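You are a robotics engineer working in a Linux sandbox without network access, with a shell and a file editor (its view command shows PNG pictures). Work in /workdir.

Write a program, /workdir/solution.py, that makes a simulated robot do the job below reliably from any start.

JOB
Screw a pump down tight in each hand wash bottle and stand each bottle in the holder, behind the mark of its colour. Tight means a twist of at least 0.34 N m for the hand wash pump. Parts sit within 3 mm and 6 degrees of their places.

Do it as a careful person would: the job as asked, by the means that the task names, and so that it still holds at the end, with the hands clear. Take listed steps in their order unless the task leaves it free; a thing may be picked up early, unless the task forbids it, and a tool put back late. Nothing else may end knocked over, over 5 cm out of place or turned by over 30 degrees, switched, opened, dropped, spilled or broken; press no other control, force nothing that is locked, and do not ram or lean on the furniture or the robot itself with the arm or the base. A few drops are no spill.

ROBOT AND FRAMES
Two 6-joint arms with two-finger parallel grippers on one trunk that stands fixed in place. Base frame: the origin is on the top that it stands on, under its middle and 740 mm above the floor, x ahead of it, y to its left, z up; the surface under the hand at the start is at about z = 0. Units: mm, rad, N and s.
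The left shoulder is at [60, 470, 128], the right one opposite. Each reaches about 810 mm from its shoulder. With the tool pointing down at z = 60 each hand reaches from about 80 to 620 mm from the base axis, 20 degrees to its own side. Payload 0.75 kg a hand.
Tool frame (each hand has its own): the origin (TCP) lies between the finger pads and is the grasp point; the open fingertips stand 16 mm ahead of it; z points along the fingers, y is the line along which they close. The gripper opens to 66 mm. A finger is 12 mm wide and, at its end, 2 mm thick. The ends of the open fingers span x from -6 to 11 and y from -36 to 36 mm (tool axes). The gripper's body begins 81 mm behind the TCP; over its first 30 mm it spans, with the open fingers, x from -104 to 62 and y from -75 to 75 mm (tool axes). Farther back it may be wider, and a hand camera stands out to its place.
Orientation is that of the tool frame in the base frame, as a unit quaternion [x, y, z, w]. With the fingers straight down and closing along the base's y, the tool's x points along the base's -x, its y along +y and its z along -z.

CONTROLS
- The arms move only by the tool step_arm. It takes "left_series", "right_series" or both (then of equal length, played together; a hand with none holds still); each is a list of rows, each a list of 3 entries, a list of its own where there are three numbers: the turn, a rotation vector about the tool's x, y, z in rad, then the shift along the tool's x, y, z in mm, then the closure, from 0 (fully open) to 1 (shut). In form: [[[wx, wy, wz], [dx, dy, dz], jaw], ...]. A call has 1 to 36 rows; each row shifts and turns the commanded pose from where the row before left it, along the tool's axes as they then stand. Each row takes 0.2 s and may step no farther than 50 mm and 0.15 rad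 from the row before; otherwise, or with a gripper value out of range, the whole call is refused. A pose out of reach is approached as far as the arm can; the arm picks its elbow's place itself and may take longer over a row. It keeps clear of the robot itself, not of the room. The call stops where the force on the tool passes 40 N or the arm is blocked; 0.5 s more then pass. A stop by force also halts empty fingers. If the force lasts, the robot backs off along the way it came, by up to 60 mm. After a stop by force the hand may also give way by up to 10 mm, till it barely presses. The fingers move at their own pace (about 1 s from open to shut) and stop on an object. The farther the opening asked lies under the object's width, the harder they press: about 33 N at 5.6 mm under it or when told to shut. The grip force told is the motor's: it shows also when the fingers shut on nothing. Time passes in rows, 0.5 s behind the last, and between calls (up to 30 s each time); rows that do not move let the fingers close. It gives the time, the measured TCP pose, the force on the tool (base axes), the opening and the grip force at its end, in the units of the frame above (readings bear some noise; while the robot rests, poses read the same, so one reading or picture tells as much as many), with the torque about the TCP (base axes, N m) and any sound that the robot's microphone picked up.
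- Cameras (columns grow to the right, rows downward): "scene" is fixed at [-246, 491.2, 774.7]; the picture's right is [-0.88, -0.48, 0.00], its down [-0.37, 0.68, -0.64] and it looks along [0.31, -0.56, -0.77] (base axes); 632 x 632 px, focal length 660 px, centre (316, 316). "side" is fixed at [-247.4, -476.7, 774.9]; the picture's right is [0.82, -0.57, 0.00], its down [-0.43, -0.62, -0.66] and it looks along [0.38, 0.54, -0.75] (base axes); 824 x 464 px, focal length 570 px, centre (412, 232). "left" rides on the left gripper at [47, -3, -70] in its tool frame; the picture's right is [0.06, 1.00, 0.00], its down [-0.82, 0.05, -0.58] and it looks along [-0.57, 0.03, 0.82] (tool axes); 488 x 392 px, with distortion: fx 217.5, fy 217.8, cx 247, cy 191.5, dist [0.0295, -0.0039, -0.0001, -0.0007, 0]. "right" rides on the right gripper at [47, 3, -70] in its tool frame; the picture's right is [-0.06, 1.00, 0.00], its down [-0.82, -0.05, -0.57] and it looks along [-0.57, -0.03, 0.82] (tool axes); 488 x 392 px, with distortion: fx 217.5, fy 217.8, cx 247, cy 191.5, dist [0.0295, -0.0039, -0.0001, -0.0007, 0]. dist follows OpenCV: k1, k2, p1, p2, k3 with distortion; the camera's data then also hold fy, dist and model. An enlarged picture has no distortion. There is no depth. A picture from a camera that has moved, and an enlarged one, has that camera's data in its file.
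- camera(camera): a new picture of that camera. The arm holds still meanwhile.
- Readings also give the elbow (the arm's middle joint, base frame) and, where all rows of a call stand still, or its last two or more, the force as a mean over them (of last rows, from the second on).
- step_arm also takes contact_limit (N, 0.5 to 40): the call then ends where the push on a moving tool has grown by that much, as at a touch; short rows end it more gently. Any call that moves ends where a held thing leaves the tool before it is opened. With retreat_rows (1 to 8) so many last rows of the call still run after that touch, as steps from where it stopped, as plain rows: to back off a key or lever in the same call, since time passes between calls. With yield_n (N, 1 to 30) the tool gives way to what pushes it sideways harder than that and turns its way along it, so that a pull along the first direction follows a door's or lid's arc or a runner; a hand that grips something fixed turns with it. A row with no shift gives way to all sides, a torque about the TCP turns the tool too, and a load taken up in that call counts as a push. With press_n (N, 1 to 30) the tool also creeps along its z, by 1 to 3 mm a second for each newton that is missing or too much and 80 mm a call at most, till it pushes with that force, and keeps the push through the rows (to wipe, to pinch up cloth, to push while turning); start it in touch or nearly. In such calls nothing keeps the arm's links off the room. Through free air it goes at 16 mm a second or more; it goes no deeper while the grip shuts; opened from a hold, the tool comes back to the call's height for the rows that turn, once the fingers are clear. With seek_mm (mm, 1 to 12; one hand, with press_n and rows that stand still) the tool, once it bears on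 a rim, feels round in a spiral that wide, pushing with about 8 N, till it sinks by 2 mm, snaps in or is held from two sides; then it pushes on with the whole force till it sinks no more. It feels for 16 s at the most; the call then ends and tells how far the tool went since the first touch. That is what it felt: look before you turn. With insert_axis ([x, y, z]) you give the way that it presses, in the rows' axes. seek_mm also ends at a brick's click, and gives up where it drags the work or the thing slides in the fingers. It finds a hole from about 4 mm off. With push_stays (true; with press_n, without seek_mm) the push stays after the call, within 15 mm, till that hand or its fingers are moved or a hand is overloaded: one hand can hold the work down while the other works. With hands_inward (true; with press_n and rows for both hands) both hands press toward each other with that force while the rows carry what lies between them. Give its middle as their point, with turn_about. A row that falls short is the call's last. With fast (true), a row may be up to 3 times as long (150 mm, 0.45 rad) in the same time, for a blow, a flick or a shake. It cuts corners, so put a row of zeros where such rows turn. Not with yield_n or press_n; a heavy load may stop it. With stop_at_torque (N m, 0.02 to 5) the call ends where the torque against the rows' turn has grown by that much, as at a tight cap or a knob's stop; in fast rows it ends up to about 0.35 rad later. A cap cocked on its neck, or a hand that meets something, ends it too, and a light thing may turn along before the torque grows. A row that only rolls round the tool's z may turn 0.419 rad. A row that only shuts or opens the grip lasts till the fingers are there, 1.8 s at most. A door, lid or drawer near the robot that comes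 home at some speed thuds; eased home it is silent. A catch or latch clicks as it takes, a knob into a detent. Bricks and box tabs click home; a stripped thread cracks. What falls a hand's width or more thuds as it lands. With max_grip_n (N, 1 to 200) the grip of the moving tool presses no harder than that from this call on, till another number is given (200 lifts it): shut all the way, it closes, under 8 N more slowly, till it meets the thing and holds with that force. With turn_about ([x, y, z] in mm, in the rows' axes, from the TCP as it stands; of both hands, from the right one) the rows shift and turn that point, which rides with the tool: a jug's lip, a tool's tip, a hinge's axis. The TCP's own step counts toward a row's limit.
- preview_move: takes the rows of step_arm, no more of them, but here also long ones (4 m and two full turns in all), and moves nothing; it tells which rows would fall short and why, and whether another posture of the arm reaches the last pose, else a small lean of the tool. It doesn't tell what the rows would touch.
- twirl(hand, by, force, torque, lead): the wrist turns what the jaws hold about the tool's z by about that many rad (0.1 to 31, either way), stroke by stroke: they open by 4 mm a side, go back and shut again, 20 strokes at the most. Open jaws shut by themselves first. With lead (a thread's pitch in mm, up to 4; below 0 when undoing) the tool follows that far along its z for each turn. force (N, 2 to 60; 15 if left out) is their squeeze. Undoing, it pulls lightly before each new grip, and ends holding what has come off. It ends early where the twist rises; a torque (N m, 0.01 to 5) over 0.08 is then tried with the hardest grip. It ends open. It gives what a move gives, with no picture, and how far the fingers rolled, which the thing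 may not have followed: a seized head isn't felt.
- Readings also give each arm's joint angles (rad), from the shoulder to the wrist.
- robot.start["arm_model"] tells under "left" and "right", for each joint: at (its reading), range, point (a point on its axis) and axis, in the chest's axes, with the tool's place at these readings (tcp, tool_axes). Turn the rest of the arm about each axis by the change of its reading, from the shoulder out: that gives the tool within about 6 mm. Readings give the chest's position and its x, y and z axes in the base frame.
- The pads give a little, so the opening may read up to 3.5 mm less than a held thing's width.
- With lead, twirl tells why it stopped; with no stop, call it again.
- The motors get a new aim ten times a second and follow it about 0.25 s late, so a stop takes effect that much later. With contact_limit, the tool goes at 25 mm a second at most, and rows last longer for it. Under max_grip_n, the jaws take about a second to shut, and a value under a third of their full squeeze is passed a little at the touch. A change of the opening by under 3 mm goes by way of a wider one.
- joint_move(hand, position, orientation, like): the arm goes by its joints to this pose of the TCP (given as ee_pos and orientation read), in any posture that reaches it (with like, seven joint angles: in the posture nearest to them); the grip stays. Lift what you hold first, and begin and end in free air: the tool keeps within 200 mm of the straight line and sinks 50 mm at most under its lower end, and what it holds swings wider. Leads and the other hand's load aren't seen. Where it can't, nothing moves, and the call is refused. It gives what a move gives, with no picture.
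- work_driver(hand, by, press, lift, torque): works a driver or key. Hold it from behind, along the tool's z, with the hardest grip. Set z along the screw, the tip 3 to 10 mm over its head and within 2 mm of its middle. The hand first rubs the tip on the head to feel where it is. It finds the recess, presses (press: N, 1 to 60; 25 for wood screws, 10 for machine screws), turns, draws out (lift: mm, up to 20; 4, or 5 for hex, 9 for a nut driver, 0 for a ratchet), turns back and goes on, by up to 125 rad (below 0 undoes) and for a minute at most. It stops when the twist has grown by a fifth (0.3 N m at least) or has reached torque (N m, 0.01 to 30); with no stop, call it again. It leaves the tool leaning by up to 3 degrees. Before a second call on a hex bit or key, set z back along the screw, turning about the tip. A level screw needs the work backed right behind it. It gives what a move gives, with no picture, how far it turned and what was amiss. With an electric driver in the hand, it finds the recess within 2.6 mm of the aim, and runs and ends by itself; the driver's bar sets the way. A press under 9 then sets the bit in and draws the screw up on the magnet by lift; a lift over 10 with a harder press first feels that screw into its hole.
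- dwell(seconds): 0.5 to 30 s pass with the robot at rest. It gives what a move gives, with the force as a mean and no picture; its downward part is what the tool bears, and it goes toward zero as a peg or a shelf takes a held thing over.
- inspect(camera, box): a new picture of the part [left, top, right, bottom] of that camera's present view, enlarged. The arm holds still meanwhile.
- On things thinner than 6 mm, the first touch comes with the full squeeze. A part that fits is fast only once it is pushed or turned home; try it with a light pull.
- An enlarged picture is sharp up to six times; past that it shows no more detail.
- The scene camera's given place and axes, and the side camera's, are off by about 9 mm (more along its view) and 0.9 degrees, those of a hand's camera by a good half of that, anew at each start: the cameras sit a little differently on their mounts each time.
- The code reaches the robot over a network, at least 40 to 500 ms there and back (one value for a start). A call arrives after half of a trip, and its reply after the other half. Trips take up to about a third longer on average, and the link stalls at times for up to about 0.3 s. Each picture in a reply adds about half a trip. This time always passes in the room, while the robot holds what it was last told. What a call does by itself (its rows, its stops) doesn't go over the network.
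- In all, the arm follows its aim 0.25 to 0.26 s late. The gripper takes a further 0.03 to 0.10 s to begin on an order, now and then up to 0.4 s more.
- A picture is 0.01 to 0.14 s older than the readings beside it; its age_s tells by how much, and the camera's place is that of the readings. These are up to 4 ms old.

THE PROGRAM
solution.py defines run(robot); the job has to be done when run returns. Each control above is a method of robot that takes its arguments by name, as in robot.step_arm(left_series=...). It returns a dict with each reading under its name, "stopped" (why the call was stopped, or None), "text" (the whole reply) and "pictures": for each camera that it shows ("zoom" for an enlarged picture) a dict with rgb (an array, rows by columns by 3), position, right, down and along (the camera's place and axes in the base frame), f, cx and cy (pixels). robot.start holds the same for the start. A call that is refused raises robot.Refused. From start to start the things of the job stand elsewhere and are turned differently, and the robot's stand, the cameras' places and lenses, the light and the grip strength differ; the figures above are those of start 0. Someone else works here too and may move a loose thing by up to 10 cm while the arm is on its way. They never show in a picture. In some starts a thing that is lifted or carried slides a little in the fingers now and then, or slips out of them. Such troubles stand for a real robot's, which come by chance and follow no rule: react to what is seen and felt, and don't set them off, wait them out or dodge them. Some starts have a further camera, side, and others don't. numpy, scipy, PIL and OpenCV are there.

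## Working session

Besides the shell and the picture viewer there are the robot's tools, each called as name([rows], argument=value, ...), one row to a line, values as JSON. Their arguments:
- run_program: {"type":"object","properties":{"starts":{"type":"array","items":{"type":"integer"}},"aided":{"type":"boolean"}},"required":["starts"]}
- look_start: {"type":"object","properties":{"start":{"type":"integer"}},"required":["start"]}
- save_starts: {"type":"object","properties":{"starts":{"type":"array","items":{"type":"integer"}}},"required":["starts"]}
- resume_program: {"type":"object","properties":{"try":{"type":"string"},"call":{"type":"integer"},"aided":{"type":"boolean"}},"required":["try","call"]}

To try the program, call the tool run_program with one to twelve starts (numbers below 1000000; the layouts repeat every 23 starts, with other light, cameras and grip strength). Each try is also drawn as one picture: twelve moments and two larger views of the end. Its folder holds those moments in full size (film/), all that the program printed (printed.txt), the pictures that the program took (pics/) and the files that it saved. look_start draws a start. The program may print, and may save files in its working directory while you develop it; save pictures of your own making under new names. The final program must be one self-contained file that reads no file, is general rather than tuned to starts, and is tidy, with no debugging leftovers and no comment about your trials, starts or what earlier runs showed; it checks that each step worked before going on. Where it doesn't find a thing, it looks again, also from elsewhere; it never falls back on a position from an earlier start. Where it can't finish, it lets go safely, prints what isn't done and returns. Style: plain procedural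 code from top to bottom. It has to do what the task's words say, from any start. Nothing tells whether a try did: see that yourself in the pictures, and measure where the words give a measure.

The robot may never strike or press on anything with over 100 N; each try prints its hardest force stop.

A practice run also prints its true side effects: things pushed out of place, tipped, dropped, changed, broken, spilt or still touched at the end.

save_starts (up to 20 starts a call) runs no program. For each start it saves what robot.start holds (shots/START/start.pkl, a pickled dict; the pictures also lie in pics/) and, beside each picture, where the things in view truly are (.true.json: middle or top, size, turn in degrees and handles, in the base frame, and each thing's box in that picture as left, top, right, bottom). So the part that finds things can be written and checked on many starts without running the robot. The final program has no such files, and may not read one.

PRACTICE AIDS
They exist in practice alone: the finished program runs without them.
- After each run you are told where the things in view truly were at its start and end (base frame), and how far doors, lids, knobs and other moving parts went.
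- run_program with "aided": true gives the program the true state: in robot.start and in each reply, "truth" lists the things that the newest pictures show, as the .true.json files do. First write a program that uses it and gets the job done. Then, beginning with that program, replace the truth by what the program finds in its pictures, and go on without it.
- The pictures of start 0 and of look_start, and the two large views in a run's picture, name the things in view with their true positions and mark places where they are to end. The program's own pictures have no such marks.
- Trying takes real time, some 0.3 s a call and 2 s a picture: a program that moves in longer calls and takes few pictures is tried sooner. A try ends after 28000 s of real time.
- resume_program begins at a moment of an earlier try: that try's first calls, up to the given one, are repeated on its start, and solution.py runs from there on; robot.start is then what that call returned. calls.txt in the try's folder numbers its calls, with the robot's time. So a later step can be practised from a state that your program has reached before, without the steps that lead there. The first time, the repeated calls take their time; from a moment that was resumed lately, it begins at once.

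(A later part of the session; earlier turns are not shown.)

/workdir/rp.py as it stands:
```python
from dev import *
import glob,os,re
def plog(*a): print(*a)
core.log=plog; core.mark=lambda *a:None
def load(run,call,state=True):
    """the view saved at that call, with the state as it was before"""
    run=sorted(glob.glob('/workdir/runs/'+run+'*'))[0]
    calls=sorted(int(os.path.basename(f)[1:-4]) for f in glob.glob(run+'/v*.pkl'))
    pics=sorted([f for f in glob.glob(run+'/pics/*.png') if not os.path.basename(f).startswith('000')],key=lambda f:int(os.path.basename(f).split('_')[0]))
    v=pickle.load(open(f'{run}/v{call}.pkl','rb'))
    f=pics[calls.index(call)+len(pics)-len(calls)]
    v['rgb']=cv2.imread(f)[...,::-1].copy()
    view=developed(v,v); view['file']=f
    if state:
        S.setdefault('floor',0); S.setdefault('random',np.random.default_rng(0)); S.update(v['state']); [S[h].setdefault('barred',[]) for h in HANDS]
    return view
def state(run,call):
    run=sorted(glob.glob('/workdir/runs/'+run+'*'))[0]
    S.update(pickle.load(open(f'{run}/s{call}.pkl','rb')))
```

```bash
cd /workdir && cat src/50_see.py src/55_find.py
```

```text
# ---------------------------------------------------------------- pictures

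def given_eye(data):
    return frame(data["position"], data["along"], data["right"])


def eye(camera):
    """Where a camera truly is now."""
    return tool(camera) @ S[camera]["mount"] if camera in HANDS else S["fixed"][camera]


def pixels(view, P):
    C = apply(inv(view["eye"]), P)
    xy = C[..., :2] / np.maximum(C[..., 2:], 1.0)
    if "dist" in view:
        r2 = np.minimum((xy ** 2).sum(-1, keepdims=True), 4)
        xy = xy * (1 + view["dist"][0] * r2 + view["dist"][1] * r2 ** 2)
    return xy * [view["f"], view.get("fy", view["f"])] + [view["cx"] - 0.5, view["cy"] - 0.5]


def blank_view(camera, at=None):
    """A view without a picture: the camera as it stands, or with its arm at those joint angles."""
    view = dict(S["lens"][camera], camera=camera, eye=eye(camera))
    mast = [(-160 * t, 0, 90 + 470 * t, 25) for t in np.arange(0, 1.3, 0.05)]
    blockers = [mast, [(0, 0, 30, 50), (0, 0, 70, 50)]]
    for hand in HANDS:
        q = angles(hand) if at is None or hand != camera else at
        P, radii = arm_balls(hand, q, width(hand), loaded=False)
        blockers.append(np.c_[P[0], radii + 1.5][:2 * len(FINGER) if hand == camera else None])
        elbow = chain(hand, q)[1][0]
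        blockers.append([(*SHOULDER[hand] + t * (elbow - SHOULDER[hand]), 40) for t in (0, 0.12, 0.25, 0.37)])
        blockers.append([(*SHOULDER[hand][:2], 40, 70)])
        if hand == camera:
            view.update(angles=q - S[hand]["offset"], eye=fk(hand, q) @ S[hand]["mount"])
    view["blockers"] = np.vstack(blockers)
    return view


def developed(view, data):
    """The view with a picture's lens data and with the cues that the things show in."""
    view = {key: view[key] for key in ("camera", "eye", "angles", "blockers") if key in view}
    view.update({key: data[key] for key in ("rgb", "f", "fy", "cx", "cy", "dist") if key in data})
    r, g, b = cv2.split(cv2.GaussianBlur(data["rgb"].astype(np.float32), (0, 0), 0.8))
    white = 1.7 * np.minimum(np.minimum(r, g), b) - 0.7 * np.maximum(np.maximum(r, g), b)
    view.update(light=(r + g + b) / 3, white=np.maximum(white, 0), blue=(g + b) / 2 - r, purple=(r + b) / 2 - g)
    return view


def picture(camera, points=None):
    """A new view; with points, enlarged to the part that holds them."""
    view = blank_view(camera)
    if points is not None:
        size = np.array(view["rgb"].shape[1::-1])
        uv = np.clip(pixels(view, points), 0, size)
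        half = np.clip((uv.max(0) - uv.min(0)) / 2, size.min() / 12, size / 2)
        centre = np.clip((uv.max(0) + uv.min(0)) / 2, half, size - half)
        box = np.r_[centre - half, centre + half].round().astype(int).tolist()
        return developed(view, S["robot"].inspect(camera=camera, box=box)["pictures"]["zoom"])
    return developed(view, S["robot"].camera(camera=camera)["pictures"][camera])


def visible(view, P, own=()):
    """Which points lie in the picture and are hidden by nothing but the things named in own."""
    uv, size = pixels(view, P), view["rgb"].shape[1::-1]
    seen = (uv > 3).all(1) & (uv < np.subtract(size, 4)).all(1)
    balls = np.vstack([view["blockers"]] + [placed(where(name), name) for name in S["things"]
                                            if kind(name) in BALLS and name not in own])
    origin = view["eye"][:3, 3]
    length = np.linalg.norm(P - origin, axis=1, keepdims=True)
    to_balls = balls[:, :3] - origin
    along = (P - origin) / length @ to_balls.T
    off2 = (to_balls ** 2).sum(1) - along ** 2
    seen &= ~((off2 < balls[:, 3] ** 2) & (along > 0) & (along < length + 2)).any(1)
    return seen & ((P - origin) @ view["eye"][:3, 2] > 10)


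def sample(image, uv):
    uv = uv.astype(np.float32)
    return cv2.remap(image, uv[..., 0], uv[..., 1], cv2.INTER_LINEAR, borderMode=cv2.BORDER_REPLICATE)


# ---------------------------------------------------------------- the things' shapes

# How far from an outline edges are sought, round by round.
REACHES = (16, 12, 9, 7, 5, 3, 2, 1.5, 1.2)


def rings(*profile):
    """Points on level circles, each given as (radius, z) or (radius, z, x, y)."""
    a = np.arange(40) * np.pi / 20
    return np.vstack([np.c_[x + r * np.cos(a), y + r * np.sin(a), np.full(40, z)]
                      for r, z, x, y in (np.r_[ring, 0, 0][:4] for ring in profile)])


def pipe(a, b, radius):
    axis = np.subtract(b, a)
    return apply(frame(a, axis, [0, 1, 0]), rings((radius, 0), (radius, np.linalg.norm(axis))))


def oblong(x, y, half_x, half_y, z):
    return np.array([[x + i * half_x, y + j * half_y, z] for i in (-1, 1) for j in (-1, 1)], float)


POCKETS = {"blue": np.array([-47.5, 5.85]), "purple": np.array([47.5, 5.85])}
POCKET_FLOOR, HOLDER_TOP = 7.0, 28.0
PUMP_COLLAR = [
    rings((16, -8.6), (16, 6.1), (14.8, 7.3)),
    rings((9.6, 7), (9.6, 10.5)),
    rings((7.7, 10), (7.7, 15.3)),
    rings((6.8, 15), (6.8, 24)),
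]
PUMP_HEAD = [
    rings((6.8, 21.4), (12, 24.1), (12, 27.5), (11, 28.5)),
    np.array([[x, side * y, z] for x, y in ((2.4, 9.8), (39.5, 3.3), (42.8, 1.7))
              for side in (-1, 1) for z in (26.1, 28.3)]),
    pipe([6, 0, 23.1], [38.7, 0, 23.1], 2.4),
    pipe([38.2, 0, 23.6], [41.1, 0, 18.8], 2.2),
]
PUMP_TOP = PUMP_COLLAR + PUMP_HEAD
PUMP_TUBE = [
    rings((6.2, -8), (6.2, -29), (3.3, -35.3)),
    rings((3.3, -33), (3.3, -40.4)),
    rings((2.3, -41), (2.3, -61, 0.6, 0)),
    rings((2.3, -61, 0.6, 0), (2.3, -81, 2, 0)),
    rings((2.3, -81, 2, 0), (2.3, -99.5, 4, 0)),
]
BOTTLE_PARTS = [
    rings((29.3, 30.1), (29.3, 63.4)),
    rings((28.1, 63.4), (28.1, 72), (26.4, 78), (25.5, 84), (22.3, 89), (15.5, 93), (13, 94.9)),
    rings((12.6, 96), (12.6, 111.4)),
]


def shape(name):
    """A thing as groups of convex parts. A group's outline is an edge in its cue, of that sign (0: of either)."""
    if name == "holder":
        groups = [([oblong(0, 0, 94.75, 49.8, 27.5)], "light", 1)]
        for colour, (x, y) in POCKETS.items():
            groups += [([oblong(x, -37, 19.9, 5.4, 28.0)], colour, 1), ([rings((30.4, 26.5, x, y))], "light", -1)]
        return groups
    if name == "leaflet":
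        return [([np.r_[oblong(0, -97, 210, 0, 2), oblong(0, 63, 210, 0, 265)]], "white", 1)]
    if kind(name) == "neck":
        return [(BOTTLE_PARTS, name.split()[0], 1), ([rings((10.6, 111.4))], name.split()[0], -1)]
    if name == "pump from above":
        return [(PUMP_COLLAR + PUMP_TUBE, "white", 0), ([rings((15.7, 6.6))], "white", 1), (PUMP_HEAD, "white", 1)]
    if kind(name) != "bottle":
        return [(PUMP_TOP if name == "pump top" else PUMP_TOP + PUMP_TUBE, "white", 1)]
    if name in S["collar"]:
        return [(BOTTLE_PARTS[:2], name.split()[0], 1), ([P + S["collar"][name] * UP for P in PUMP_TOP], "white", 1)]
    return [(BOTTLE_PARTS, name.split()[0], 1)]


def corners(name, T, margin):
    """Points round a thing, that far out from it."""
    P = apply(T, np.vstack([part for parts, _, _ in shape(name) for part in parts]))
    return np.vstack([P + margin * side * axis for axis in np.eye(3) for side in (-1, 1)])


def rim(view, T, P, spacing):
    """Points along a convex part's outline in a view, their normals, and the half-planes round it."""
    uv = pixels(view, apply(T, P))
    a = cv2.convexHull(uv.astype(np.float32), returnPoints=False).ravel()
    b = np.roll(a, -1)
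    d, depth = uv[b] - uv[a], apply(inv(view["eye"]) @ T, P[a])[:, 2]
    along = np.r_[0, np.cumsum(np.linalg.norm(d, axis=1) * np.abs(depth) / view["f"] + 1e-6)]
    count = int(np.clip(along[-1] / spacing, 6, 120))
    s = (np.arange(count) + 0.5) * along[-1] / count
    i = np.searchsorted(along, s) - 1
    out = np.c_[d[:, 1], -d[:, 0]] / (np.linalg.norm(d, axis=1, keepdims=True) + 1e-9)
    points = P[a[i]] + (P[b[i]] - P[a[i]]) * ((s - along[i]) / np.diff(along)[i])[:, None]
    return points, out[i], (out, (out * uv[a]).sum(1))


def outline(view, name, T, spacing=2.0):
    """Each group's outline in a view: points, outward normals, cue and sign. Later groups lie in front."""
    groups, hulls = [], []
    for parts, cue, sign in shape(name)[::-1]:
        points, normals, own = zip(*(rim(view, T, P, spacing) for P in parts))
        owner = len(hulls) + np.repeat(np.arange(len(parts)), [len(P) for P in points])
        points, normals, hulls = np.vstack(points), np.vstack(normals), hulls + list(own)
        beside = pixels(view, apply(T, points)) + 2 * normals
        keep = np.all([(owner == k) | ((beside @ out.T - limit).max(1) > 0)
                       for k, (out, limit) in enumerate(hulls)], 0)
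        groups.append((points[keep], normals[keep], cue, sign))
    return groups


def outline_points(view, name, T, spacing=2.0):
    return apply(T, np.vstack([group[0] for group in outline(view, name, T, spacing)]))


def edges(view, name, T, reach, own=()):
    """The edges within reach (mm) of a thing's outline: model points, normals, pixels, weights, scale."""
    found = []
    for X, n, cue, sign in outline(view, name, T):
        seen = visible(view, apply(T, X), (name, *own))
        if not seen.any():
            continue
        X, n = X[seen], n[seen]
        uv = pixels(view, apply(T, X))
        scale = view["f"] / apply(inv(view["eye"]) @ T, X)[:, 2]
        window = np.maximum(reach * scale, 2.0)
        stride, s = np.maximum(window / 10, 0.5), np.arange(-14, 15)
        profile = sample(view[cue], uv[:, None] + n[:, None] * np.outer(stride, s)[..., None])
        drop = cv2.filter2D(profile, -1, np.array([[1, 1.2, 0.8, 0, -0.8, -1.2, -1]]) / 3)[:, 3:-3]
        drop = sign * drop if sign else np.maximum(drop, -0.6 * drop)
        a, b, c, s = drop[:, :-2], drop[:, 1:-1], drop[:, 2:], s[4:-4]
        peaks = b * (b >= np.maximum(a, c)) * np.exp(-0.5 * np.outer(stride / window, s) ** 2)
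        best = np.arange(len(X)), peaks.argmax(1)
        offset = (s[best[1]] + np.clip(0.5 * (a - c) / np.minimum(a - 2 * b + c, -1e-6), -1, 1)[best]) * stride
        least = 1.0 if cue in COLOURS else 2.0 if sign < 0 else 4.0
        weight = np.clip(peaks[best] / least / 2 - 0.5, 0, 1)
        found.append(np.c_[X, n, uv + n * offset[:, None], weight, scale])
    return np.vstack(found) if found else np.zeros((0, 9))


def fit(view, name, start, spread, reaches, pivot=None, own=()):
    """Turns and shifts a thing in the pivot's frame, by about spread, till its outline lies on edges.

    Returns the pose, the share of the visible outline that was found, the number of points in
    view and the information matrix.
    """
    if pivot is None:
        pivot = pose(np.eye(3), start[:3, 3])

    def nudged(d):
        return pivot @ twist(d) @ inv(pivot) @ start

    def misses(d):
        return ((pixels(view, apply(nudged(d), E[:, :3])) - E[:, 5:7]) * E[:, 3:5]).sum(1)

    d = np.zeros(6)
    for reach in reaches:
        E = edges(view, name, nudged(d), reach, own)
        if len(E) < 12:
            return start, 0.0, len(E), None
        prior, scale = len(E) / 25 / np.maximum(spread, 1e-6) ** 2, E[:, 8]
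        J = np.array([(misses(d + h) - misses(d)) / h.sum() for h in np.diag([1e-4] * 3 + [1e-2] * 3)]).T
        for _ in range(4):
            r = misses(d)
            w = E[:, 7] / (1 + (r / np.maximum(reach * scale / 3, 0.6)) ** 2) / np.maximum(scale / 2, 1) ** 2
            A = J.T @ (J * w[:, None])
            d = d - np.linalg.solve(A + np.diag(prior), J.T @ (w * r) + prior * d)
    near = np.abs(misses(d)) < np.maximum(1.1 * scale, 1.0)
    return nudged(d), (near * E[:, 7]).mean(), len(E), A


def best_fit(view, name, start, spread, pivot=None, own=(), widths=(2, 5, 16)):
    """The best of fits that reach ever farther from the start. A farther one has to be plainly better."""
    best = None
    for widest in widths:
        reaches = [reach for reach in REACHES if reach <= widest]
        result = fit(view, name, start, np.multiply(spread, max(widest / 6, 1)), reaches, pivot, own)
        if best is None or result[1] > best[1] + 0.1:
            best = result
        if best[1] > 0.9:
            break
    return best


def held_fit(view, name, T, grip):
    """Fits a thing that was at T in the fingers of a tool at grip.

    It may have slid or swung between them, but a lying pump cannot have risen.
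    """
    model = "pump from above" if kind(name) == "pump" and T[2, 2] > 0.9 else name
    hinge = pose(grip[:3, :3], T[:3, 3]) if model != name else grip
    spread, fits = np.array([0.04, 0.1, 0.08, 2.5, 1, 3.5]), []
    swings = [(side * swing, 0, 5) for swing in (0.08, 0.16, 0.3, 0.5, 0.7) for side in (-1, 1)]
    for swing, drop, widest in [(0, 0, 2), (0, 0, 5), (0, 0, 12), (0, 8, 5), (0, 16, 5), *swings]:
        start = moved(hinge @ twist([0, swing, 0, 0, 0, 0]) @ inv(hinge) @ T, -drop * UP)
        reaches = [reach for reach in REACHES if reach <= widest]
        found = fit(view, model, start, spread * max(widest / 6, 1), reaches, grip, [name])
        if not fits or kind(model) != "pump" or found[0][2, 3] < T[2, 3] + 5:
            fits.append(found)
    return max(fits, key=lambda found: (found[1] - 0.4) * found[2] * (1.15 if found is fits[0] else 1))


# ---------------------------------------------------------------- finding things

# For each kind of thing: the height of its plan view, the plan's cell, the step in yaw, how far
# (turns, then shifts) it may be from a rough find, and the share of its outline
# that has to show.
SEARCH = {
    "holder": (27.5, 4.0, 0.1, [0.02, 0.02, 0.1, 20, 20, 2], 0.6),
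    "leaflet": (8.0, 4.0, 0.05, [0.02, 0.02, 0.1, 25, 25, 3], 0.7),
    "bottle": (60.0, 3.0, 7.0, [0.005, 0.005, 0, 20, 20, 0.7], 0.55),
    "pump": (15.0, 3.0, 0.1, [0.015, 0.015, 0.15, 10, 10, 1.5], 0.55),
}
TABLE = np.array([[-85.0, -560.0], [600.0, 560.0]])


def resting(name):
    """The poses in which a thing rests on the table, but for its place and yaw."""
    if kind(name) != "pump":
        return [np.eye(4)]
    return [frame([0, 0, 15.8], [-1, 0, 0], [0, side * np.cos(0.32), -np.sin(0.32)]) for side in (-1, 1)]


def pocket(bottle):
    """The pose in which a bottle is to end: in its pocket, with the nozzle as the leaflet shows it."""
    return levelled(S["things"]["holder"]) @ flat(*POCKETS[bottle.split()[0]], 0, POCKET_FLOOR)


def at_rest(name, T):
    """The pose nearest to T in which a thing rests on the table, or a finished bottle in or on the holder."""
    if name in S["tight"] and "holder" in S["things"]:
        place = apply(inv(S["things"]["holder"]), T[:3, 3])[:2]
        if cdist([place], list(POCKETS.values())).min() < 20:
            return moved(levelled(T), POCKET_FLOOR * UP)
        if (np.abs(place) < HOLDER_HALF[:2]).all():
            return moved(levelled(T), HOLDER_TOP * UP)
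    if kind(name) != "pump":
        return levelled(T)
    poses = [flat(T[0, 3], T[1, 3], bearing(-T[:3, 2])) @ rest for rest in resting(name)]
    return max(poses, key=lambda rest: rest[:3, 0] @ T[:3, 0])


def stencil(name, T, cell):
    """Weights that add up to a thing's contrast against its surroundings, as seen from above."""
    if name == "leaflet":
        parts = [oblong(0, -85, 210, 11, 0)]
    else:
        parts = shape(name)[0][0]
    half = int(max(np.linalg.norm(apply(T, P)[:, :2], axis=1).max() for P in parts) / cell) + 8
    inside = np.zeros((2 * half + 1,) * 2, np.uint8)
    for P in parts:
        hull = cv2.convexHull((16 * (apply(T, P)[:, :2] / cell + half)).astype(np.int32))
        cv2.fillConvexPoly(inside, hull, 1, shift=4)
    away = cv2.distanceTransform(1 - inside, cv2.DIST_L2, 3)
    outside = (away > 1.2) & (away < 6)
    if name == "leaflet":
        x, y = (np.indices(inside.shape)[::-1] - half) * cell
        outside &= x * T[0, 1] + y * T[1, 1] < -78
    return (inside / inside.sum() - outside / outside.sum()).astype(np.float32)


def rough_finds(view, name, near, radius):
    """The poses, best first, at which a plan view of the table looks most like the thing."""
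    level, cell, yaw_step = SEARCH[kind(name)][:3]
    rim = radius + (260 if name == "leaflet" else 130)
    low, high = np.maximum(TABLE[0], near - rim), np.minimum(TABLE[1], near + rim)
    x, y = np.meshgrid(*(np.arange(a, b, cell) for a, b in zip(low, high)))
    P = np.dstack([x, y, np.full(x.shape, level)])
    coarse = P[1::4, 1::4]
    seen = visible(view, coarse.reshape(-1, 3), list(S["things"])).reshape(coarse.shape[:2])
    if name != "leaflet" and "leaflet" in S["things"]:
        seen &= ~behind_leaflet(view, coarse)
    seen = cv2.resize(seen.astype(np.uint8), x.shape[::-1], interpolation=cv2.INTER_NEAREST) > 0
    if seen.sum() < 100:
        return []
    uv, cue = pixels(view, P), shape(name)[0][1]
    plan, light = sample(view[cue], uv), sample(view["light"], uv)
    if cue in COLOURS:
        plan = plan / (light + 15)
        plan = (plan - np.median(plan[seen])) / 0.3
    else:
        plan = np.log((plan + 10) / (np.percentile(plan[seen], 30) + 10)) / (1.5 if cue == "white" else 1.1)
    plan = np.where(seen, np.clip(plan, 0, 1), 0.3).astype(np.float32)
    poses = [flat(0, 0, yaw) @ rest for rest in resting(name) for yaw in np.arange(0, 2 * np.pi, yaw_step)]
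    if name == "leaflet":
        poses = [T for T in poses if T[0, 1] > 0.5]
    best, which = np.full(x.shape, -1.0), np.zeros(x.shape, int)
    for k, T in enumerate(poses):
        score = cv2.filter2D(plan, -1, stencil(name, T, cell), borderType=cv2.BORDER_REPLICATE)
        which[score > best] = k
        best = np.maximum(best, score)
    best[np.hypot(x - near[0], y - near[1]) > radius] = -1
    finds, least = [], max(0.2, 0.55 * best.max())
    while len(finds) < 4 and best.max() > least:
        at = np.unravel_index(best.argmax(), best.shape)
        finds.append(moved(poses[which[at]], [x[at], y[at], 0]))
        best[np.hypot(x - x[at], y - y[at]) < 25] = -1
    if name == "holder":
        finds = [T @ flat(0, 0, yaw) for T in finds for yaw in (0, np.pi)]
    if name in S["tight"]:
        rays = [(view["eye"] - T)[:3, 3] - level * UP for T in finds]
        finds += [moved(T, HOLDER_TOP * ray / ray[2]) for T, ray in zip(finds, rays)]
    return finds


def behind_leaflet(view, P):
    """Which points the leaflet covers in a view."""
    face = apply(S["things"]["leaflet"], shape("leaflet")[0][0][0])
    hull = cv2.convexHull(pixels(view, face).astype(np.float32))[:, 0]
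    sides, to = np.roll(hull, -1, 0) - hull, pixels(view, P)[..., None, :] - hull
    return (sides[:, 0] * to[..., 1] - sides[:, 1] * to[..., 0] > 0).all(-1)


def nozzle_found(view, T, height):
    """A bottle's pose, turned to where a view shows the bright nozzle of a pump that high, if plainly elsewhere."""
    poses, scores = [T @ flat(0, 0, turn) for turn in np.arange(-1, 62) * 0.1], []
    for turned in poses:
        P = apply(turned, [[x, 0, height + 27] for x in range(22, 42, 3)])
        across = 10 * unit(np.cross(turned[:3, 0], P[0] - view["eye"][:3, 3]))
        on, *beside = sample(view["white"], pixels(view, np.array([P, P + across, P - across])))
        scores.append(np.mean(on - np.max(beside, 0)) + 0.5 * on.min())
    return T if max(scores[:3]) > 0.7 * max(scores) else poses[np.argmax(scores)]


def match(view, name, T, spread=None, share=None, widest=16):
    """Fits a thing that should be about at T. Returns what fit does, or None if it is not there."""
    *_, usual, least = SEARCH[kind(name)]
    reaches = (7, 5, 3, 2, 1.5) if kind(name) == "pump" else (16, 11, 7, 4, 2.5, 1.5)
    spread = np.array(usual if spread is None else spread, float)
    result = fit(view, name, at_rest(name, T), spread, [reach for reach in reaches if reach <= widest])
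    if kind(name) == "pump" and result[1] < 0.9:
        rolled_over = fit(view, name, at_rest(name, result[0] @ flat(0, 0, np.pi)), spread, reaches[1:])
        result = rolled_over if rolled_over[1] > result[1] + 0.08 else result
    if name in S["collar"] and view["f"] > np.linalg.norm((view["eye"] - T)[:3, 3]):
        spread[2] = 0.2
        result = fit(view, name, at_rest(name, nozzle_found(view, result[0], S["collar"][name])), spread, reaches[2:])
    twins = [other for other in S["things"] if other != name and kind(other) == kind(name) == "pump"]
    apart = all(ball_gap(placed(result[0], name), placed(where(twin), twin)) > -4 for twin in twins)
    enough = result[2] > 0.45 * len(outline_points(view, name, result[0]))
    return result if result[1] > (share or least) and enough and apart else None


def find(view, name, near=(200.0, 0.0), radius=700.0, spread=None):
    """Looks for a thing on the table in one view. Returns what fit does, or None."""
    best = None
    for T in rough_finds(view, name, np.array(near[:2]), radius):
        result = match(view, name, T, spread)
        if result and (best is None or result[1] * result[2] > 1.05 * best[1] * best[2]):
            best = result
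        if best and best[1] > (0.93 if name == "holder" else 0.8):
            break
    return best
```

```bash
cd /workdir && cat src/60_cal.py src/65_look.py src/90_main.py
```

```text
# ---------------------------------------------------------------- learning where the hands truly are

# Where each hand's camera is meant to sit in the tool's frame.
MOUNT = {"left": frame([47.25, -2.9, -70.5], [-0.5744, 0.035, 0.8178], [0.0606, 0.9982, 0]),
         "right": frame([47.25, 2.9, -70.5], [-0.5744, -0.035, 0.8178], [-0.0606, 0.9982, 0])}
# How far an arm may be off: its joints' zeros, its camera's mount and its foot.
ARM_SPREAD = np.r_[0.02, 0.012, 0.012, 0.05, 0.015, 0.05, [0.01] * 3, [6.0] * 3, [0.008] * 3, [2.0] * 3]


def set_errors(hand, v):
    foot = flat(*SHOULDER[hand][:2])
    S[hand].update(errors=v.copy(), offset=v[:6].copy(), mount=MOUNT[hand] @ twist(v[6:12]),
                   base=foot @ twist(v[12:]) @ inv(foot))


def sighting(view, T, information, era):
    """The holder as a hand saw it. era counts how often the holder had been moved by then."""
    floor = np.diag([0.001] * 3 + [0.25] * 3) ** 2
    turned = np.kron(np.eye(2), T[:3, :3])
    doubt = 0.15 * turned.T @ np.linalg.inv(information + 1e-3 * np.eye(6)) @ turned + floor
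    return dict(hand=view["camera"], angles=view["angles"], seen=inv(view["eye"]) @ T, era=era,
                weights=np.linalg.cholesky(np.linalg.inv(doubt)).T)


def solve_arms(sightings):
    """Finds both arms' errors and the holder's place together. Returns each sighting's misfit."""
    hands, Q, seen, eras, weights = (np.array([s[key] for s in sightings])
                                     for key in ("hand", "angles", "seen", "era", "weights"))
    spread = np.r_[ARM_SPREAD, ARM_SPREAD, [1, 300, 300] * (eras.max() + 1)]
    holder = levelled(S["things"]["holder"])

    def misses(v):
        eyes = np.zeros_like(seen)
        for hand, errors in zip(HANDS, v[:36].reshape(2, 18)):
            set_errors(hand, errors)
            eyes[hands == hand] = chain(hand, Q[hands == hand] + errors[:6])[0] @ S[hand]["mount"]
        places = np.array([holder @ flat(x, y, yaw) for yaw, x, y in v[36:].reshape(-1, 3)])
        D = np.linalg.inv(eyes @ seen) @ places[eras]
        d = np.c_[Rotation.from_matrix(D[:, :3, :3]).as_rotvec(), D[:, :3, 3]]
        return np.r_[np.einsum("nij,nj->ni", weights, d).ravel(), v / spread]

    v = np.r_[S["left"]["errors"], S["right"]["errors"], np.zeros(len(spread) - 36)]
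    for loss, steps in (("linear", 3), ("cauchy", 8)):
        v = least_squares(misses, v, x_scale=spread, loss=loss, f_scale=2.5, max_nfev=steps, method="dogbox").x
    misfit = np.sqrt((misses(v)[:6 * len(sightings)].reshape(-1, 6) ** 2).mean(1))
    S["things"]["holder"] = holder @ flat(v[-2], v[-1], v[-3])
    return misfit


# ---------------------------------------------------------------- looking about

BOTTLES = ("blue bottle", "purple bottle")
PUMPS = ("first pump", "second pump")
# The share of a thing's outline that has to show for a look from afar to count.
PLAIN = 0.73


def near_hand(point):
    return "left" if point[1] > 0 else "right"


def park(hand):
    """Takes a hand high up to its own side, its camera toward the middle of the table."""
    side = -SENSE[hand]
    travel(hand, ik(hand, frame([210, side * 380, 340], [0, -side * 0.2, -1], [0, side, 0]))[0])


def viewpoints(hand, target, distances, slopes, margin, count=500):
    """Rows of joint angles from which the hand's camera has the target above its fingers."""
    random, poses = S["random"], []
    for _ in range(count):
        slope, roll = random.uniform(*slopes), random.uniform(-np.pi, np.pi)
        back = np.cos(slope) * heading(random.uniform(-np.pi, np.pi)) + np.sin(slope) * UP
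        aim = frame(target + random.uniform(*distances) * back, -back, heading(roll))
        poses.append(aim @ pose(rot([-random.uniform(0.25, 0.45), random.uniform(-0.2, 0.2), 0]), 0))
    Q = ik(hand, np.array(poses) @ inv(S[hand]["mount"]))
    Q = Q[slack(hand, Q) > 0.08]
    return Q[clearance(hand, Q) > margin] if len(Q) else Q


def share_in_view(view, name):
    return visible(view, outline_points(view, name, S["things"][name], 8), [name]).mean()


def glance(cameras, names):
    """Notes roughly where those of the things are that are still missing."""
    for camera in cameras:
        if all(name in S["things"] for name in names):
            return
        view = picture(camera)
        for name in names:
            found = None if name in S["things"] else find(view, name)
            if found:
                S["things"][name] = found[0]


def sweep(names):
    """Looks for things, from ever new places, till each is roughly found."""
    glance(S["fixed"], names)
    for attempt in range(14):
        missing = [name for name in names if name not in S["things"]]
        if not missing:
            return
        hand = HANDS[attempt % 2]
        if attempt >= 2:
            park(OTHER[hand])
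            target = np.array([S["random"].uniform(0, 400), -SENSE[hand] * S["random"].uniform(0, 400), 0])
            Q = viewpoints(hand, target, (400, 480), (1.0, 1.57), 60)
            Q = Q[chain(hand, Q)[0][:, 2, 3] > 320] if len(Q) else Q
            if len(Q):
                travel(hand, Q[np.abs(Q - angles(hand)).sum(1).argmin()])
        glance([hand], names)
    missing = [name for name in names if name not in S["things"]]
    if missing:
        raise Trouble("not found: " + ", ".join(missing))


def refind(view, name, least):
    """A thing's pose near where it was, if a view shows at least that share of its outline; else None."""
    T = S["things"][name]
    found = match(view, name, T)
    if not found or found[1] < 0.8:
        other = find(view, name, T[:2, 3], 150)
        plain = other and other[1] * other[2] > 0.5 * len(outline_points(view, name, other[0]))
        if plain and (not found or other[1] > found[1]):
            found = other
    log("   refind", view["camera"], name, found and (found[0][:3, 3] - T[:3, 3], found[1], found[2]))
    return found[0] if found and found[1] > least else None


def recheck(view, names, least=0.0):
    """Brings the places of things up to date from a hand's view. Returns those that it found."""
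    names = [name for name in names if name in S["things"] and share_in_view(view, name) > 0.55]
    found = {name: refind(view, name, least) for name in names}
    found = {name: T for name, T in found.items() if T is not None}
    S["things"].update(found)
    return set(found)


def examine(name):
    """Takes a hand's camera to where it sees a thing well, and notes the thing's place. Returns that hand."""
    tried = []
    for _ in range(6):
        sweep([name])
        T = S["things"][name]
        hand = near_hand(T[:3, 3])
        park(OTHER[hand])
        target = corners(name, T, 0).mean(0)
        distances = (430, 560) if name == "leaflet" else (230, 330)
        Q = viewpoints(hand, target, distances, (0.5 if name == "leaflet" else 0.8, 1.3), 45)
        Q = [q for q in Q if all(np.abs(q - old).max() > 0.6 for old in tried)]
        Q = sorted(Q, key=lambda q: np.abs(q - angles(hand)).sum())[:40]
        if Q:
            tried.append(max(Q, key=lambda q: min(share_in_view(blank_view(hand, q), name), 0.95)))
            travel(hand, tried[-1])
            if recheck(picture(hand), [name]):
                return hand
        del S["things"][name]
    raise Trouble(f"the {name} was not found")


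def note_collar(view, bottle, height):
    """Notes the height and the nozzle's way of the pump in a bottle. Returns its pose, or None if none shows."""
    T = moved(nozzle_found(view, S["things"][bottle], height), height * UP)
    T, share, *_ = best_fit(view, "pump top", T, [0.04, 0.04, 0.1, 2.5, 2.5, 3], own=[bottle])
    log("collar", T[:3, 3], T[:3, 2], share, _[0])
    if share < 0.65 or abs(T[2, 3] - ON_NECK) > 14:
        return None
    S["things"][bottle], S["collar"][bottle] = levelled(T), T[2, 3]
    return T


def confirm(names):
    """Makes sure of the places of things. A bottle or a pump has to be seen by the hand on its side."""
    sweep(names)
    sure = set()
    for hand in HANDS:
        wanted = [name for name in names if near_hand(S["things"][name][:3, 3]) == hand
                  or kind(name) not in BALLS and name not in sure]
        sure |= recheck(picture(hand), wanted, PLAIN)
    for name in names:
        if name not in sure:
            examine(name)


def take_stock():
    """Makes sure which bottles have a pump in them, and so how many pumps lie about."""
    for bottle in BOTTLES:
        if bottle not in S["tight"]:
            S["collar"].pop(bottle, None)
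            hand = examine(bottle)
            note_collar(picture(hand, corners(bottle, S["things"][bottle], 45)), bottle, ON_NECK + 3)
            park(hand)
    loose = PUMPS[len(S["collar"]):]
    if len(loose) != len(S["pumps"]):
        S["things"] = {name: T for name, T in S["things"].items() if name not in PUMPS}
        S["pumps"] = list(loose)


def survey():
    """Makes sure of the place of every thing."""
    for hand in HANDS:
        park(hand)
    S["floor"] = 120.0
    confirm(["leaflet", "holder"])
    if S["setbacks"]:
        take_stock()
    confirm([*BOTTLES, *S["pumps"]])
    for hand in HANDS:
        park(hand)
    S["floor"] = 0.0


def align(camera):
    """Corrects a fixed camera's pose, so that it shows the things where the hands' cameras do."""
    view, points, seen = picture(camera), [], []
    for name, T in S["things"].items():
        found = find(view, name, T[:2, 3], 70)
        if found:
            X = apply(inv(found[0]), outline_points(view, name, found[0], 12))
            X = X * [0, 0, 1] if kind(name) in ("pump", "bottle") else X
            points.append(apply(T, X))
            seen.append(pixels(view, apply(found[0], X)))

    def misses(d):
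        uv = pixels(dict(view, eye=view["eye"] @ twist(d)), np.vstack(points))
        return np.r_[(uv - np.vstack(seen)).ravel(), d / [0.005, 0.005, 0.005, 3, 3, 5]]

    if len(points) >= 3:
        S["fixed"][camera] = view["eye"] @ twist(least_squares(misses, np.zeros(6), loss="soft_l1").x)
        S["aligned"].append(camera)


def watch():
    """Looks, without moving, whether someone has shifted a thing, and notes its new place."""
    left = [name for name in S["things"] if not any(name in S[hand]["load"] or name == S[hand]["steadies"]
                                                    for hand in HANDS)]
    for camera in [*HANDS, *S["aligned"]]:
        names = [name for name in left if share_in_view(blank_view(camera), name) > 0.7]
        view = picture(camera) if names else None
        for name in names:
            T = refind(view, name, PLAIN)
            if T is not None:
                left.remove(name)
                if np.linalg.norm((T - where(name))[:2, 3]) > (35 if name == "leaflet" else 14):
                    log("MOVED", name, T[:3, 3])
                    S["things"][name] = T


def calibrate():
    """Shows the holder to both hands in many postures, and learns from that how the arms are off."""
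    sightings, good, era = [], {hand: [] for hand in HANDS}, 0
    for turn in range(10):
        hand = HANDS[turn % 2]
        if min(len(seen) for seen in good.values()) >= 9:
            return
        park(OTHER[hand])
        distances, margin = ((260, 360), 60) if len(good[hand]) < 3 else ((190, 320), 35)
        Q = viewpoints(hand, S["things"]["holder"][:3, 3], distances, (0.75, 1.57), margin)[:60]
        Q = [q for q in Q if share_in_view(blank_view(hand, q), "holder") > 0.9]
        chosen = []
        while len(chosen) < min(5, len(Q)):
            chosen.append(Q[cdist(Q, good[hand] + chosen + [angles(hand)]).min(1).argmax()])
        while chosen:
            travel(hand, chosen.pop(cdist(chosen, [angles(hand)]).argmin()), margin=margin)
            view, holder = picture(hand), S["things"]["holder"]
            loose = [0.1] * 3 + [30] * 3
            found = match(view, "holder", holder, loose)
            if not found or found[1] < 0.9:
                found = find(view, "holder", holder[:2, 3], 170, loose)
            if not found:
                continue
            if np.linalg.norm(found[0][:2, 3] - holder[:2, 3]) > (70, 40, 25, 15, 10)[min(len(good[hand]), 4)]:
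                era += 1
            sightings.append(sighting(view, found[0], found[3], era))
            misfit = solve_arms(sightings)
            good = {h: [s["angles"] for s, m in zip(sightings, misfit) if s["hand"] == h and m < 3] for h in HANDS}
            log("cal", hand, era, found[1], found[0][:3, 3] - holder[:3, 3], misfit.max())
    raise Trouble("the arms could not be measured against the holder")


# ---------------------------------------------------------------- the job

def begin(robot):
    """Sets up the state, and draws both hands up and back from the things."""
    S.update(robot=robot, now=robot.start, lens=robot.start["pictures"], random=np.random.default_rng(0),
             things={}, pumps=list(PUMPS), collar={}, tight=set(), aligned=[], floor=120.0,
             setbacks=0, failures=(Trouble, robot.Refused, ValueError))
    S["fixed"] = {camera: given_eye(data) for camera, data in S["lens"].items() if camera not in HANDS}
    for hand in HANDS:
        S[hand] = dict(jaw=0.0, drag=np.zeros(6), load={}, laden=False, steadies=None, barred=[])
        set_errors(hand, np.zeros(18))
        S[hand]["command"] = rest_command(hand)
    for hand in HANDS:
        T = tool(hand)
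        goal = SHOULDER[hand] + 270 * heading(bearing(T[:3, 3] - SHOULDER[hand])) + 212 * UP
        follow(hand, paced(hand, line(hand, T, pose(T[:3, :3], goal)), 36))


def standing_right(bottle):
    """Whether a bottle, as last seen, stands in its pocket."""
    if bottle not in S["tight"] or not {bottle, "holder"} <= set(S["things"]):
        return False
    return np.linalg.norm((S["things"][bottle] - pocket(bottle))[:2, 3]) < 8


def put_back(hand, name):
    """Returns a held thing to where it was taken from."""
    home = S[hand]["home"]
    if kind(name) == "bottle":
        carry(hand, name, home, HIGH_CARRY if where(name)[2, 3] > LOW_CARRY + 5 or name in S["tight"] else LOW_CARRY)
    elif where(name)[2, 3] > 100:
        bring(hand, name, moved(where(name), max(ABOVE_NECK - where(name)[2, 3], 0) * UP))
        travel(hand, ik(hand, moved(home, 25 * UP) @ inv(S[hand]["load"][name]))[0], 30)
    else:
        carry(hand, name, home, max(where(name)[2, 3] - home[2, 3], LOW_CARRY))
    set_down(hand, name, home)


def let_go():
    """Sets down what the hands hold, frees them and takes them up; the steadying hand goes last."""
    S["floor"] = 0.0
    for hand in sorted(HANDS, key=lambda hand: S[hand]["steadies"] is not None):
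        for free in (put_back_load, open_up, park):
            try:
                free(hand)
            except S["failures"] as trouble:
                print("While letting go:", trouble)


def put_back_load(hand):
    for name in list(S[hand]["load"]):
        if holding(hand):
            put_back(hand, name)


def open_up(hand):
    if S[hand]["jaw"] == 1 or S[hand]["load"] or tool(hand)[2, 3] < 150:
        release(hand, 50)


def work():
    """Does all that is still to be done; raises Trouble where a step fails."""
    if "measured" not in S:
        for hand in HANDS:
            park(hand)
        S["floor"] = 120.0
        sweep(["leaflet", "holder"])
        calibrate()
        S["measured"] = True
    survey()
    for camera in S["fixed"]:
        if camera not in S["aligned"]:
            align(camera)
    mark("surveyed")
    order = BOTTLES[::-1] if S["setbacks"] % 2 else BOTTLES
    for bottle in order:
        if bottle not in S["tight"]:
            fit_pump(bottle)
    for bottle in sorted(order, key=lambda bottle: S["things"][bottle][2, 3] < POCKET_FLOOR / 2):
        if not standing_right(bottle):
            shift(bottle, [pocket(bottle)], [HIGH_CARRY], lambda hand, name, _: lower_into_pocket(hand, name))
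            mark("stood " + bottle)
    survey()
    if not all(standing_right(bottle) for bottle in BOTTLES):
        raise Trouble("a bottle is not in its pocket")


def run(robot):
    begin(robot)
    while S["setbacks"] < 8:
        try:
            work()
            print("Both pumps are tight and both bottles stand in the holder.")
            return
        except S["failures"] as trouble:
            print("Trouble:", trouble)
            S["setbacks"] += 1
            let_go()
    for bottle in BOTTLES:
        if bottle not in S["tight"]:
            print(f"Not done: the {bottle} has no tight pump.")
        if not standing_right(bottle):
            print(f"Not done: the {bottle} is not in the holder.")
```

View /workdir/runs/041_start23012/film.png

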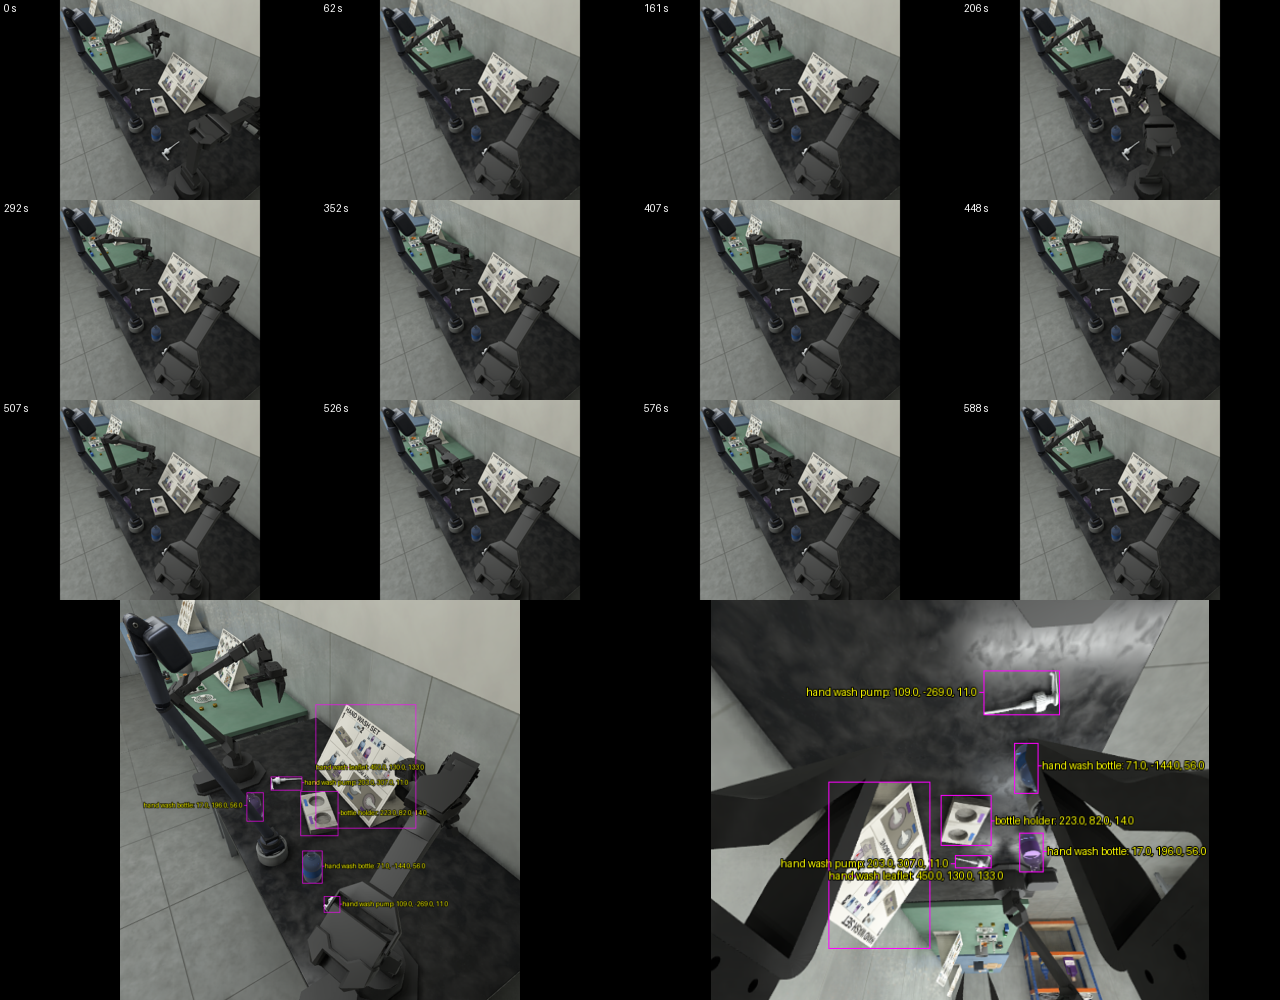

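```bash
cd /workdir && grep -v -E "cal (left|right)" runs/041_start23012/log.txt | head -50 | cut -c1-200; ls runs/041_start23012 | head -60; cat pv.py
```

```text
 161.1 #60    refind left leaflet ([ 5.11 19.81  0.71] 0.93 90)
 161.1 #60    refind left holder ([-0.11  0.53  0.05] 0.90 364)
 161.1 #64    refind left purple bottle ([-4.   -0.57 -0.01] 0.73 109)
 161.1 #64    refind left first pump None
 161.1 #64    refind left second pump ([-2.06 -2.26  0.06] 0.94 223)
 168.7 #67    refind right blue bottle ([ 3.76 34.41 -0.01] 0.87 144)
 173.8 #70    refind left first pump None
 178.4 #73    refind left first pump None
 183.2 #76    refind left first pump None
 187.8 #79    refind left first pump None
 192.8 #82    refind left first pump None
 198.4 #85    refind left first pump None
 198.4 #85 Trouble: the first pump was not found @ work>survey>confirm>examine
 198.4 #85 MARK trouble cpu 22 {'leaflet': [452.2, 113.8, -0.8], 'holder': [223.8, 79.4, 0.0], 'blue bottle': [68.7, -145.1, 0.0], 'purple bottle': [18.4, 195.2, -0.0], 'second pump': [177.1, 331.2, 1
 202.4 #86 MARK let go cpu 22 {'leaflet': [452.2, 113.8, -0.8], 'holder': [223.8, 79.4, 0.0], 'blue bottle': [68.7, -145.1, 0.0], 'purple bottle': [18.4, 195.2, -0.0], 'second pump': [177.1, 331.2, 15
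 202.4 #87    refind left leaflet ([-0.12  9.29  2.26] 0.94 87)
 202.4 #87    refind left holder ([0.28 0.08 0.06] 0.90 364)
 205.6 #90    refind right blue bottle ([ 0.86  0.6  -0.01] 0.86 146)
 205.6 #91 collar [  69.24 -144.15  115.68] [ 0.01 -0.01  1.  ] 0.14 86
 211.3 #94    refind left purple bottle ([ 0.2   0.87 -0.03] 0.78 148)
 211.3 #95 collar [ 13.82 197.36 122.55] [0.06 0.06 1.  ] 0.34 83
 214.3 #98    refind left purple bottle ([ 0.07 -0.52  0.02] 0.75 103)
 214.3 #98    refind left first pump None
 214.3 #98    refind left second pump ([ 0.47  0.3  -0.02] 0.92 226)
 218.7 #101    refind right blue bottle ([-0.48 -0.56 -0.02] 0.84 144)
 223.7 #104    refind left first pump None
 228.4 #107    refind left first pump None
 232.7 #110    refind left first pump None
 237.4 #113    refind left first pump None
 242.3 #116    refind left first pump None
 247.8 #119    refind left first pump None
 247.8 #119 Trouble: the first pump was not found @ work>survey>confirm>examine
 247.8 #119 MARK trouble cpu 35 {'leaflet': [452.1, 123.1, 1.5], 'holder': [224.1, 79.4, 0.1], 'blue bottle': [69.1, -145.0, -0.0], 'purple bottle': [18.6, 195.6, -0.0], 'second pump': [177.6, 331.5, 
 253.6 #120 MARK let go cpu 35 {'leaflet': [452.1, 123.1, 1.5], 'holder': [224.1, 79.4, 0.1], 'blue bottle': [69.1, -145.0, -0.0], 'purple bottle': [18.6, 195.6, -0.0], 'second pump': [177.6, 331.5, 1
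 253.6 #121    refind left leaflet ([-0.15  0.59  0.06] 0.94 87)
 253.6 #121    refind left holder ([-0.02  0.23 -0.03] 0.90 364)
 256.8 #124    refind right blue bottle ([ 0.09  0.29 -0.03] 0.85 150)
 256.8 #125 collar [  69.06 -143.04  122.61] [-0.09 -0.09  0.99] 0.32 118
 263.7 #128    refind left purple bottle ([ 0.26  0.72 -0.03] 0.80 149)
 263.7 #129 collar [ 19.89 195.99 114.4 ] [-0.02 -0.    1.  ] 0.17 71
 267.4 #132    refind left purple bottle ([-0.67 -1.17  0.01] 0.73 108)
 267.4 #132    refind left first pump None
 267.4 #132    refind left second pump ([-0.64 -0.32  0.  ] 0.94 224)
 272.0 #135    refind right blue bottle ([-0.27 -0.28  0.05] 0.88 144)
 277.2 #138    refind left first pump None
 282.1 #141    refind left first pump None
 286.8 #144    refind left first pump None
 291.4 #147    refind left first pump None
 296.6 #150    refind left first pump None
 302.3 #153    refind left first pump None
calls.txt
film
film.png
log.txt
pics
printed.txt
s119.pkl
s120.pkl
s153.pkl
s154.pkl
s189.pkl
s190.pkl
s227.pkl
s228.pkl
s263.pkl
s264.pkl
s300.pkl
s301.pkl
s338.pkl
s339.pkl
s85.pkl
s86.pkl
solution.py
v10.pkl
v101.pkl
v104.pkl
v105.pkl
v107.pkl
v108.pkl
v110.pkl
v111.pkl
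v113.pkl
v114.pkl
v116.pkl
v117.pkl
v119.pkl
v12.pkl
v121.pkl
v122.pkl
v124.pkl
v125.pkl
v128.pkl
v129.pkl
v131.pkl
v132.pkl
v133.pkl
v135.pkl
v138.pkl
v139.pkl
v14.pkl
v141.pkl
v142.pkl
v144.pkl
v145.pkl
v147.pkl
v148.pkl
v150.pkl
v151.pkl
v153.pkl
v155.pkl
"""pv.py RUN call call ...: montage of the pictures at those calls, with the model outlines as believed"""
from rp import *
run=sys.argv[1]; ims=[]
for c in sys.argv[2:]:
    v=load(run,int(c)); k=640/v['rgb'].shape[1]; im=cv2.resize(v['rgb'][...,::-1].copy(),None,fx=k,fy=k,interpolation=cv2.INTER_CUBIC)
    for n in S['things']:
        if n=='leaflet': continue
        try:
            for u in pixels(v,outline_points(v,n,where(n),5)): cv2.circle(im,tuple((np.clip((u+.5)*k-.5,-1e4,1e4)*16).astype(int).tolist()),14,(0,255,0),-1,cv2.LINE_AA,4)
        except Exception as e: pass
    o=np.zeros((560,640,3),np.uint8); s=min(1,560/im.shape[0]); im=cv2.resize(im,None,fx=s,fy=s); o[:im.shape[0],:im.shape[1]]=im[:560,:640]
    cv2.putText(o,'#'+c+' '+v['camera'],(5,18),0,.6,(0,255,255)); ims.append(o)
while len(ims)%3: ims.append(ims[0]*0)
cv2.imwrite('v/p.png',np.vstack([np.hstack(ims[i:i+3]) for i in range(0,len(ims),3)]))
```

```bash
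cd /workdir && cat rp.py; export OPENBLAS_NUM_THREADS=1; python3 pv.py 041_start23012 64 65 70 71 73 76; python3 - <<'E'
import pickle,numpy as np
np.set_printoptions(precision=1,suppress=True)
for c in (62,63,64,65,70,71,73,74,76,77):
    try: v=pickle.load(open('/workdir/runs/041_start23012/v%d.pkl'%c,'rb'))
    except Exception as e: continue
    print(c,v['camera'],{n:T[:3,3] for n,T in v['state']['things'].items() if 'pump' in n})
E
sed -n 58,75p runs/041_start23012/calls.txt | cut -c1-120
```

```text
from dev import *
import glob,os,re
def plog(*a): print(*a)
core.log=plog; core.mark=lambda *a:None
def load(run,call,state=True):
    """the view saved at that call, with the state as it was before"""
    run=sorted(glob.glob('/workdir/runs/'+run+'*'))[0]
    calls=sorted(int(os.path.basename(f)[1:-4]) for f in glob.glob(run+'/v*.pkl'))
    pics=sorted([f for f in glob.glob(run+'/pics/*.png') if not os.path.basename(f).startswith('000')],key=lambda f:int(os.path.basename(f).split('_')[0]))
    v=pickle.load(open(f'{run}/v{call}.pkl','rb'))
    f=pics[calls.index(call)+len(pics)-len(calls)]
    v['rgb']=cv2.imread(f)[...,::-1].copy()
    view=developed(v,v); view['file']=f
    if state:
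        S.setdefault('floor',0); S.setdefault('random',np.random.default_rng(0)); S.update(v['state']); [S[h].setdefault('barred',[]) for h in HANDS]
    return view
def state(run,call):
    run=sorted(glob.glob('/workdir/runs/'+run+'*'))[0]
    S.update(pickle.load(open(f'{run}/s{call}.pkl','rb')))
62 scene {}
63 side {'first pump': array([167.3, 285.2,  15.7])}
64 left {'first pump': array([167.3, 285.2,  15.7]), 'second pump': array([179.1, 333.5,  15.9])}
65 right {'first pump': array([167.3, 285.2,  15.7]), 'second pump': array([177.1, 331.2,  15.9])}
70 left {'first pump': array([167.3, 285.2,  15.7]), 'second pump': array([177.1, 331.2,  15.9])}
71 scene {'second pump': array([177.1, 331.2,  15.9])}
73 left {'second pump': array([177.1, 331.2,  15.9]), 'first pump': array([167.3, 285.2,  15.7])}
74 scene {'second pump': array([177.1, 331.2,  15.9])}
76 left {'second pump': array([177.1, 331.2,  15.9]), 'first pump': array([167.3, 285.2,  15.7])}
77 scene {'second pump': array([177.1, 331.2,  15.9])}
58 153.1 s camera
59 161.1 s step_arm
60 161.2 s camera
61 161.4 s camera
62 161.5 s camera
63 163.9 s camera
64 165.0 s camera
65 166.1 s camera
66 168.7 s step_arm
67 168.8 s camera
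68 171.4 s step_arm
69 173.8 s step_arm
70 173.9 s camera
71 174.7 s camera
72 178.4 s step_arm
73 178.5 s camera
74 179.3 s camera
75 183.2 s step_arm
```

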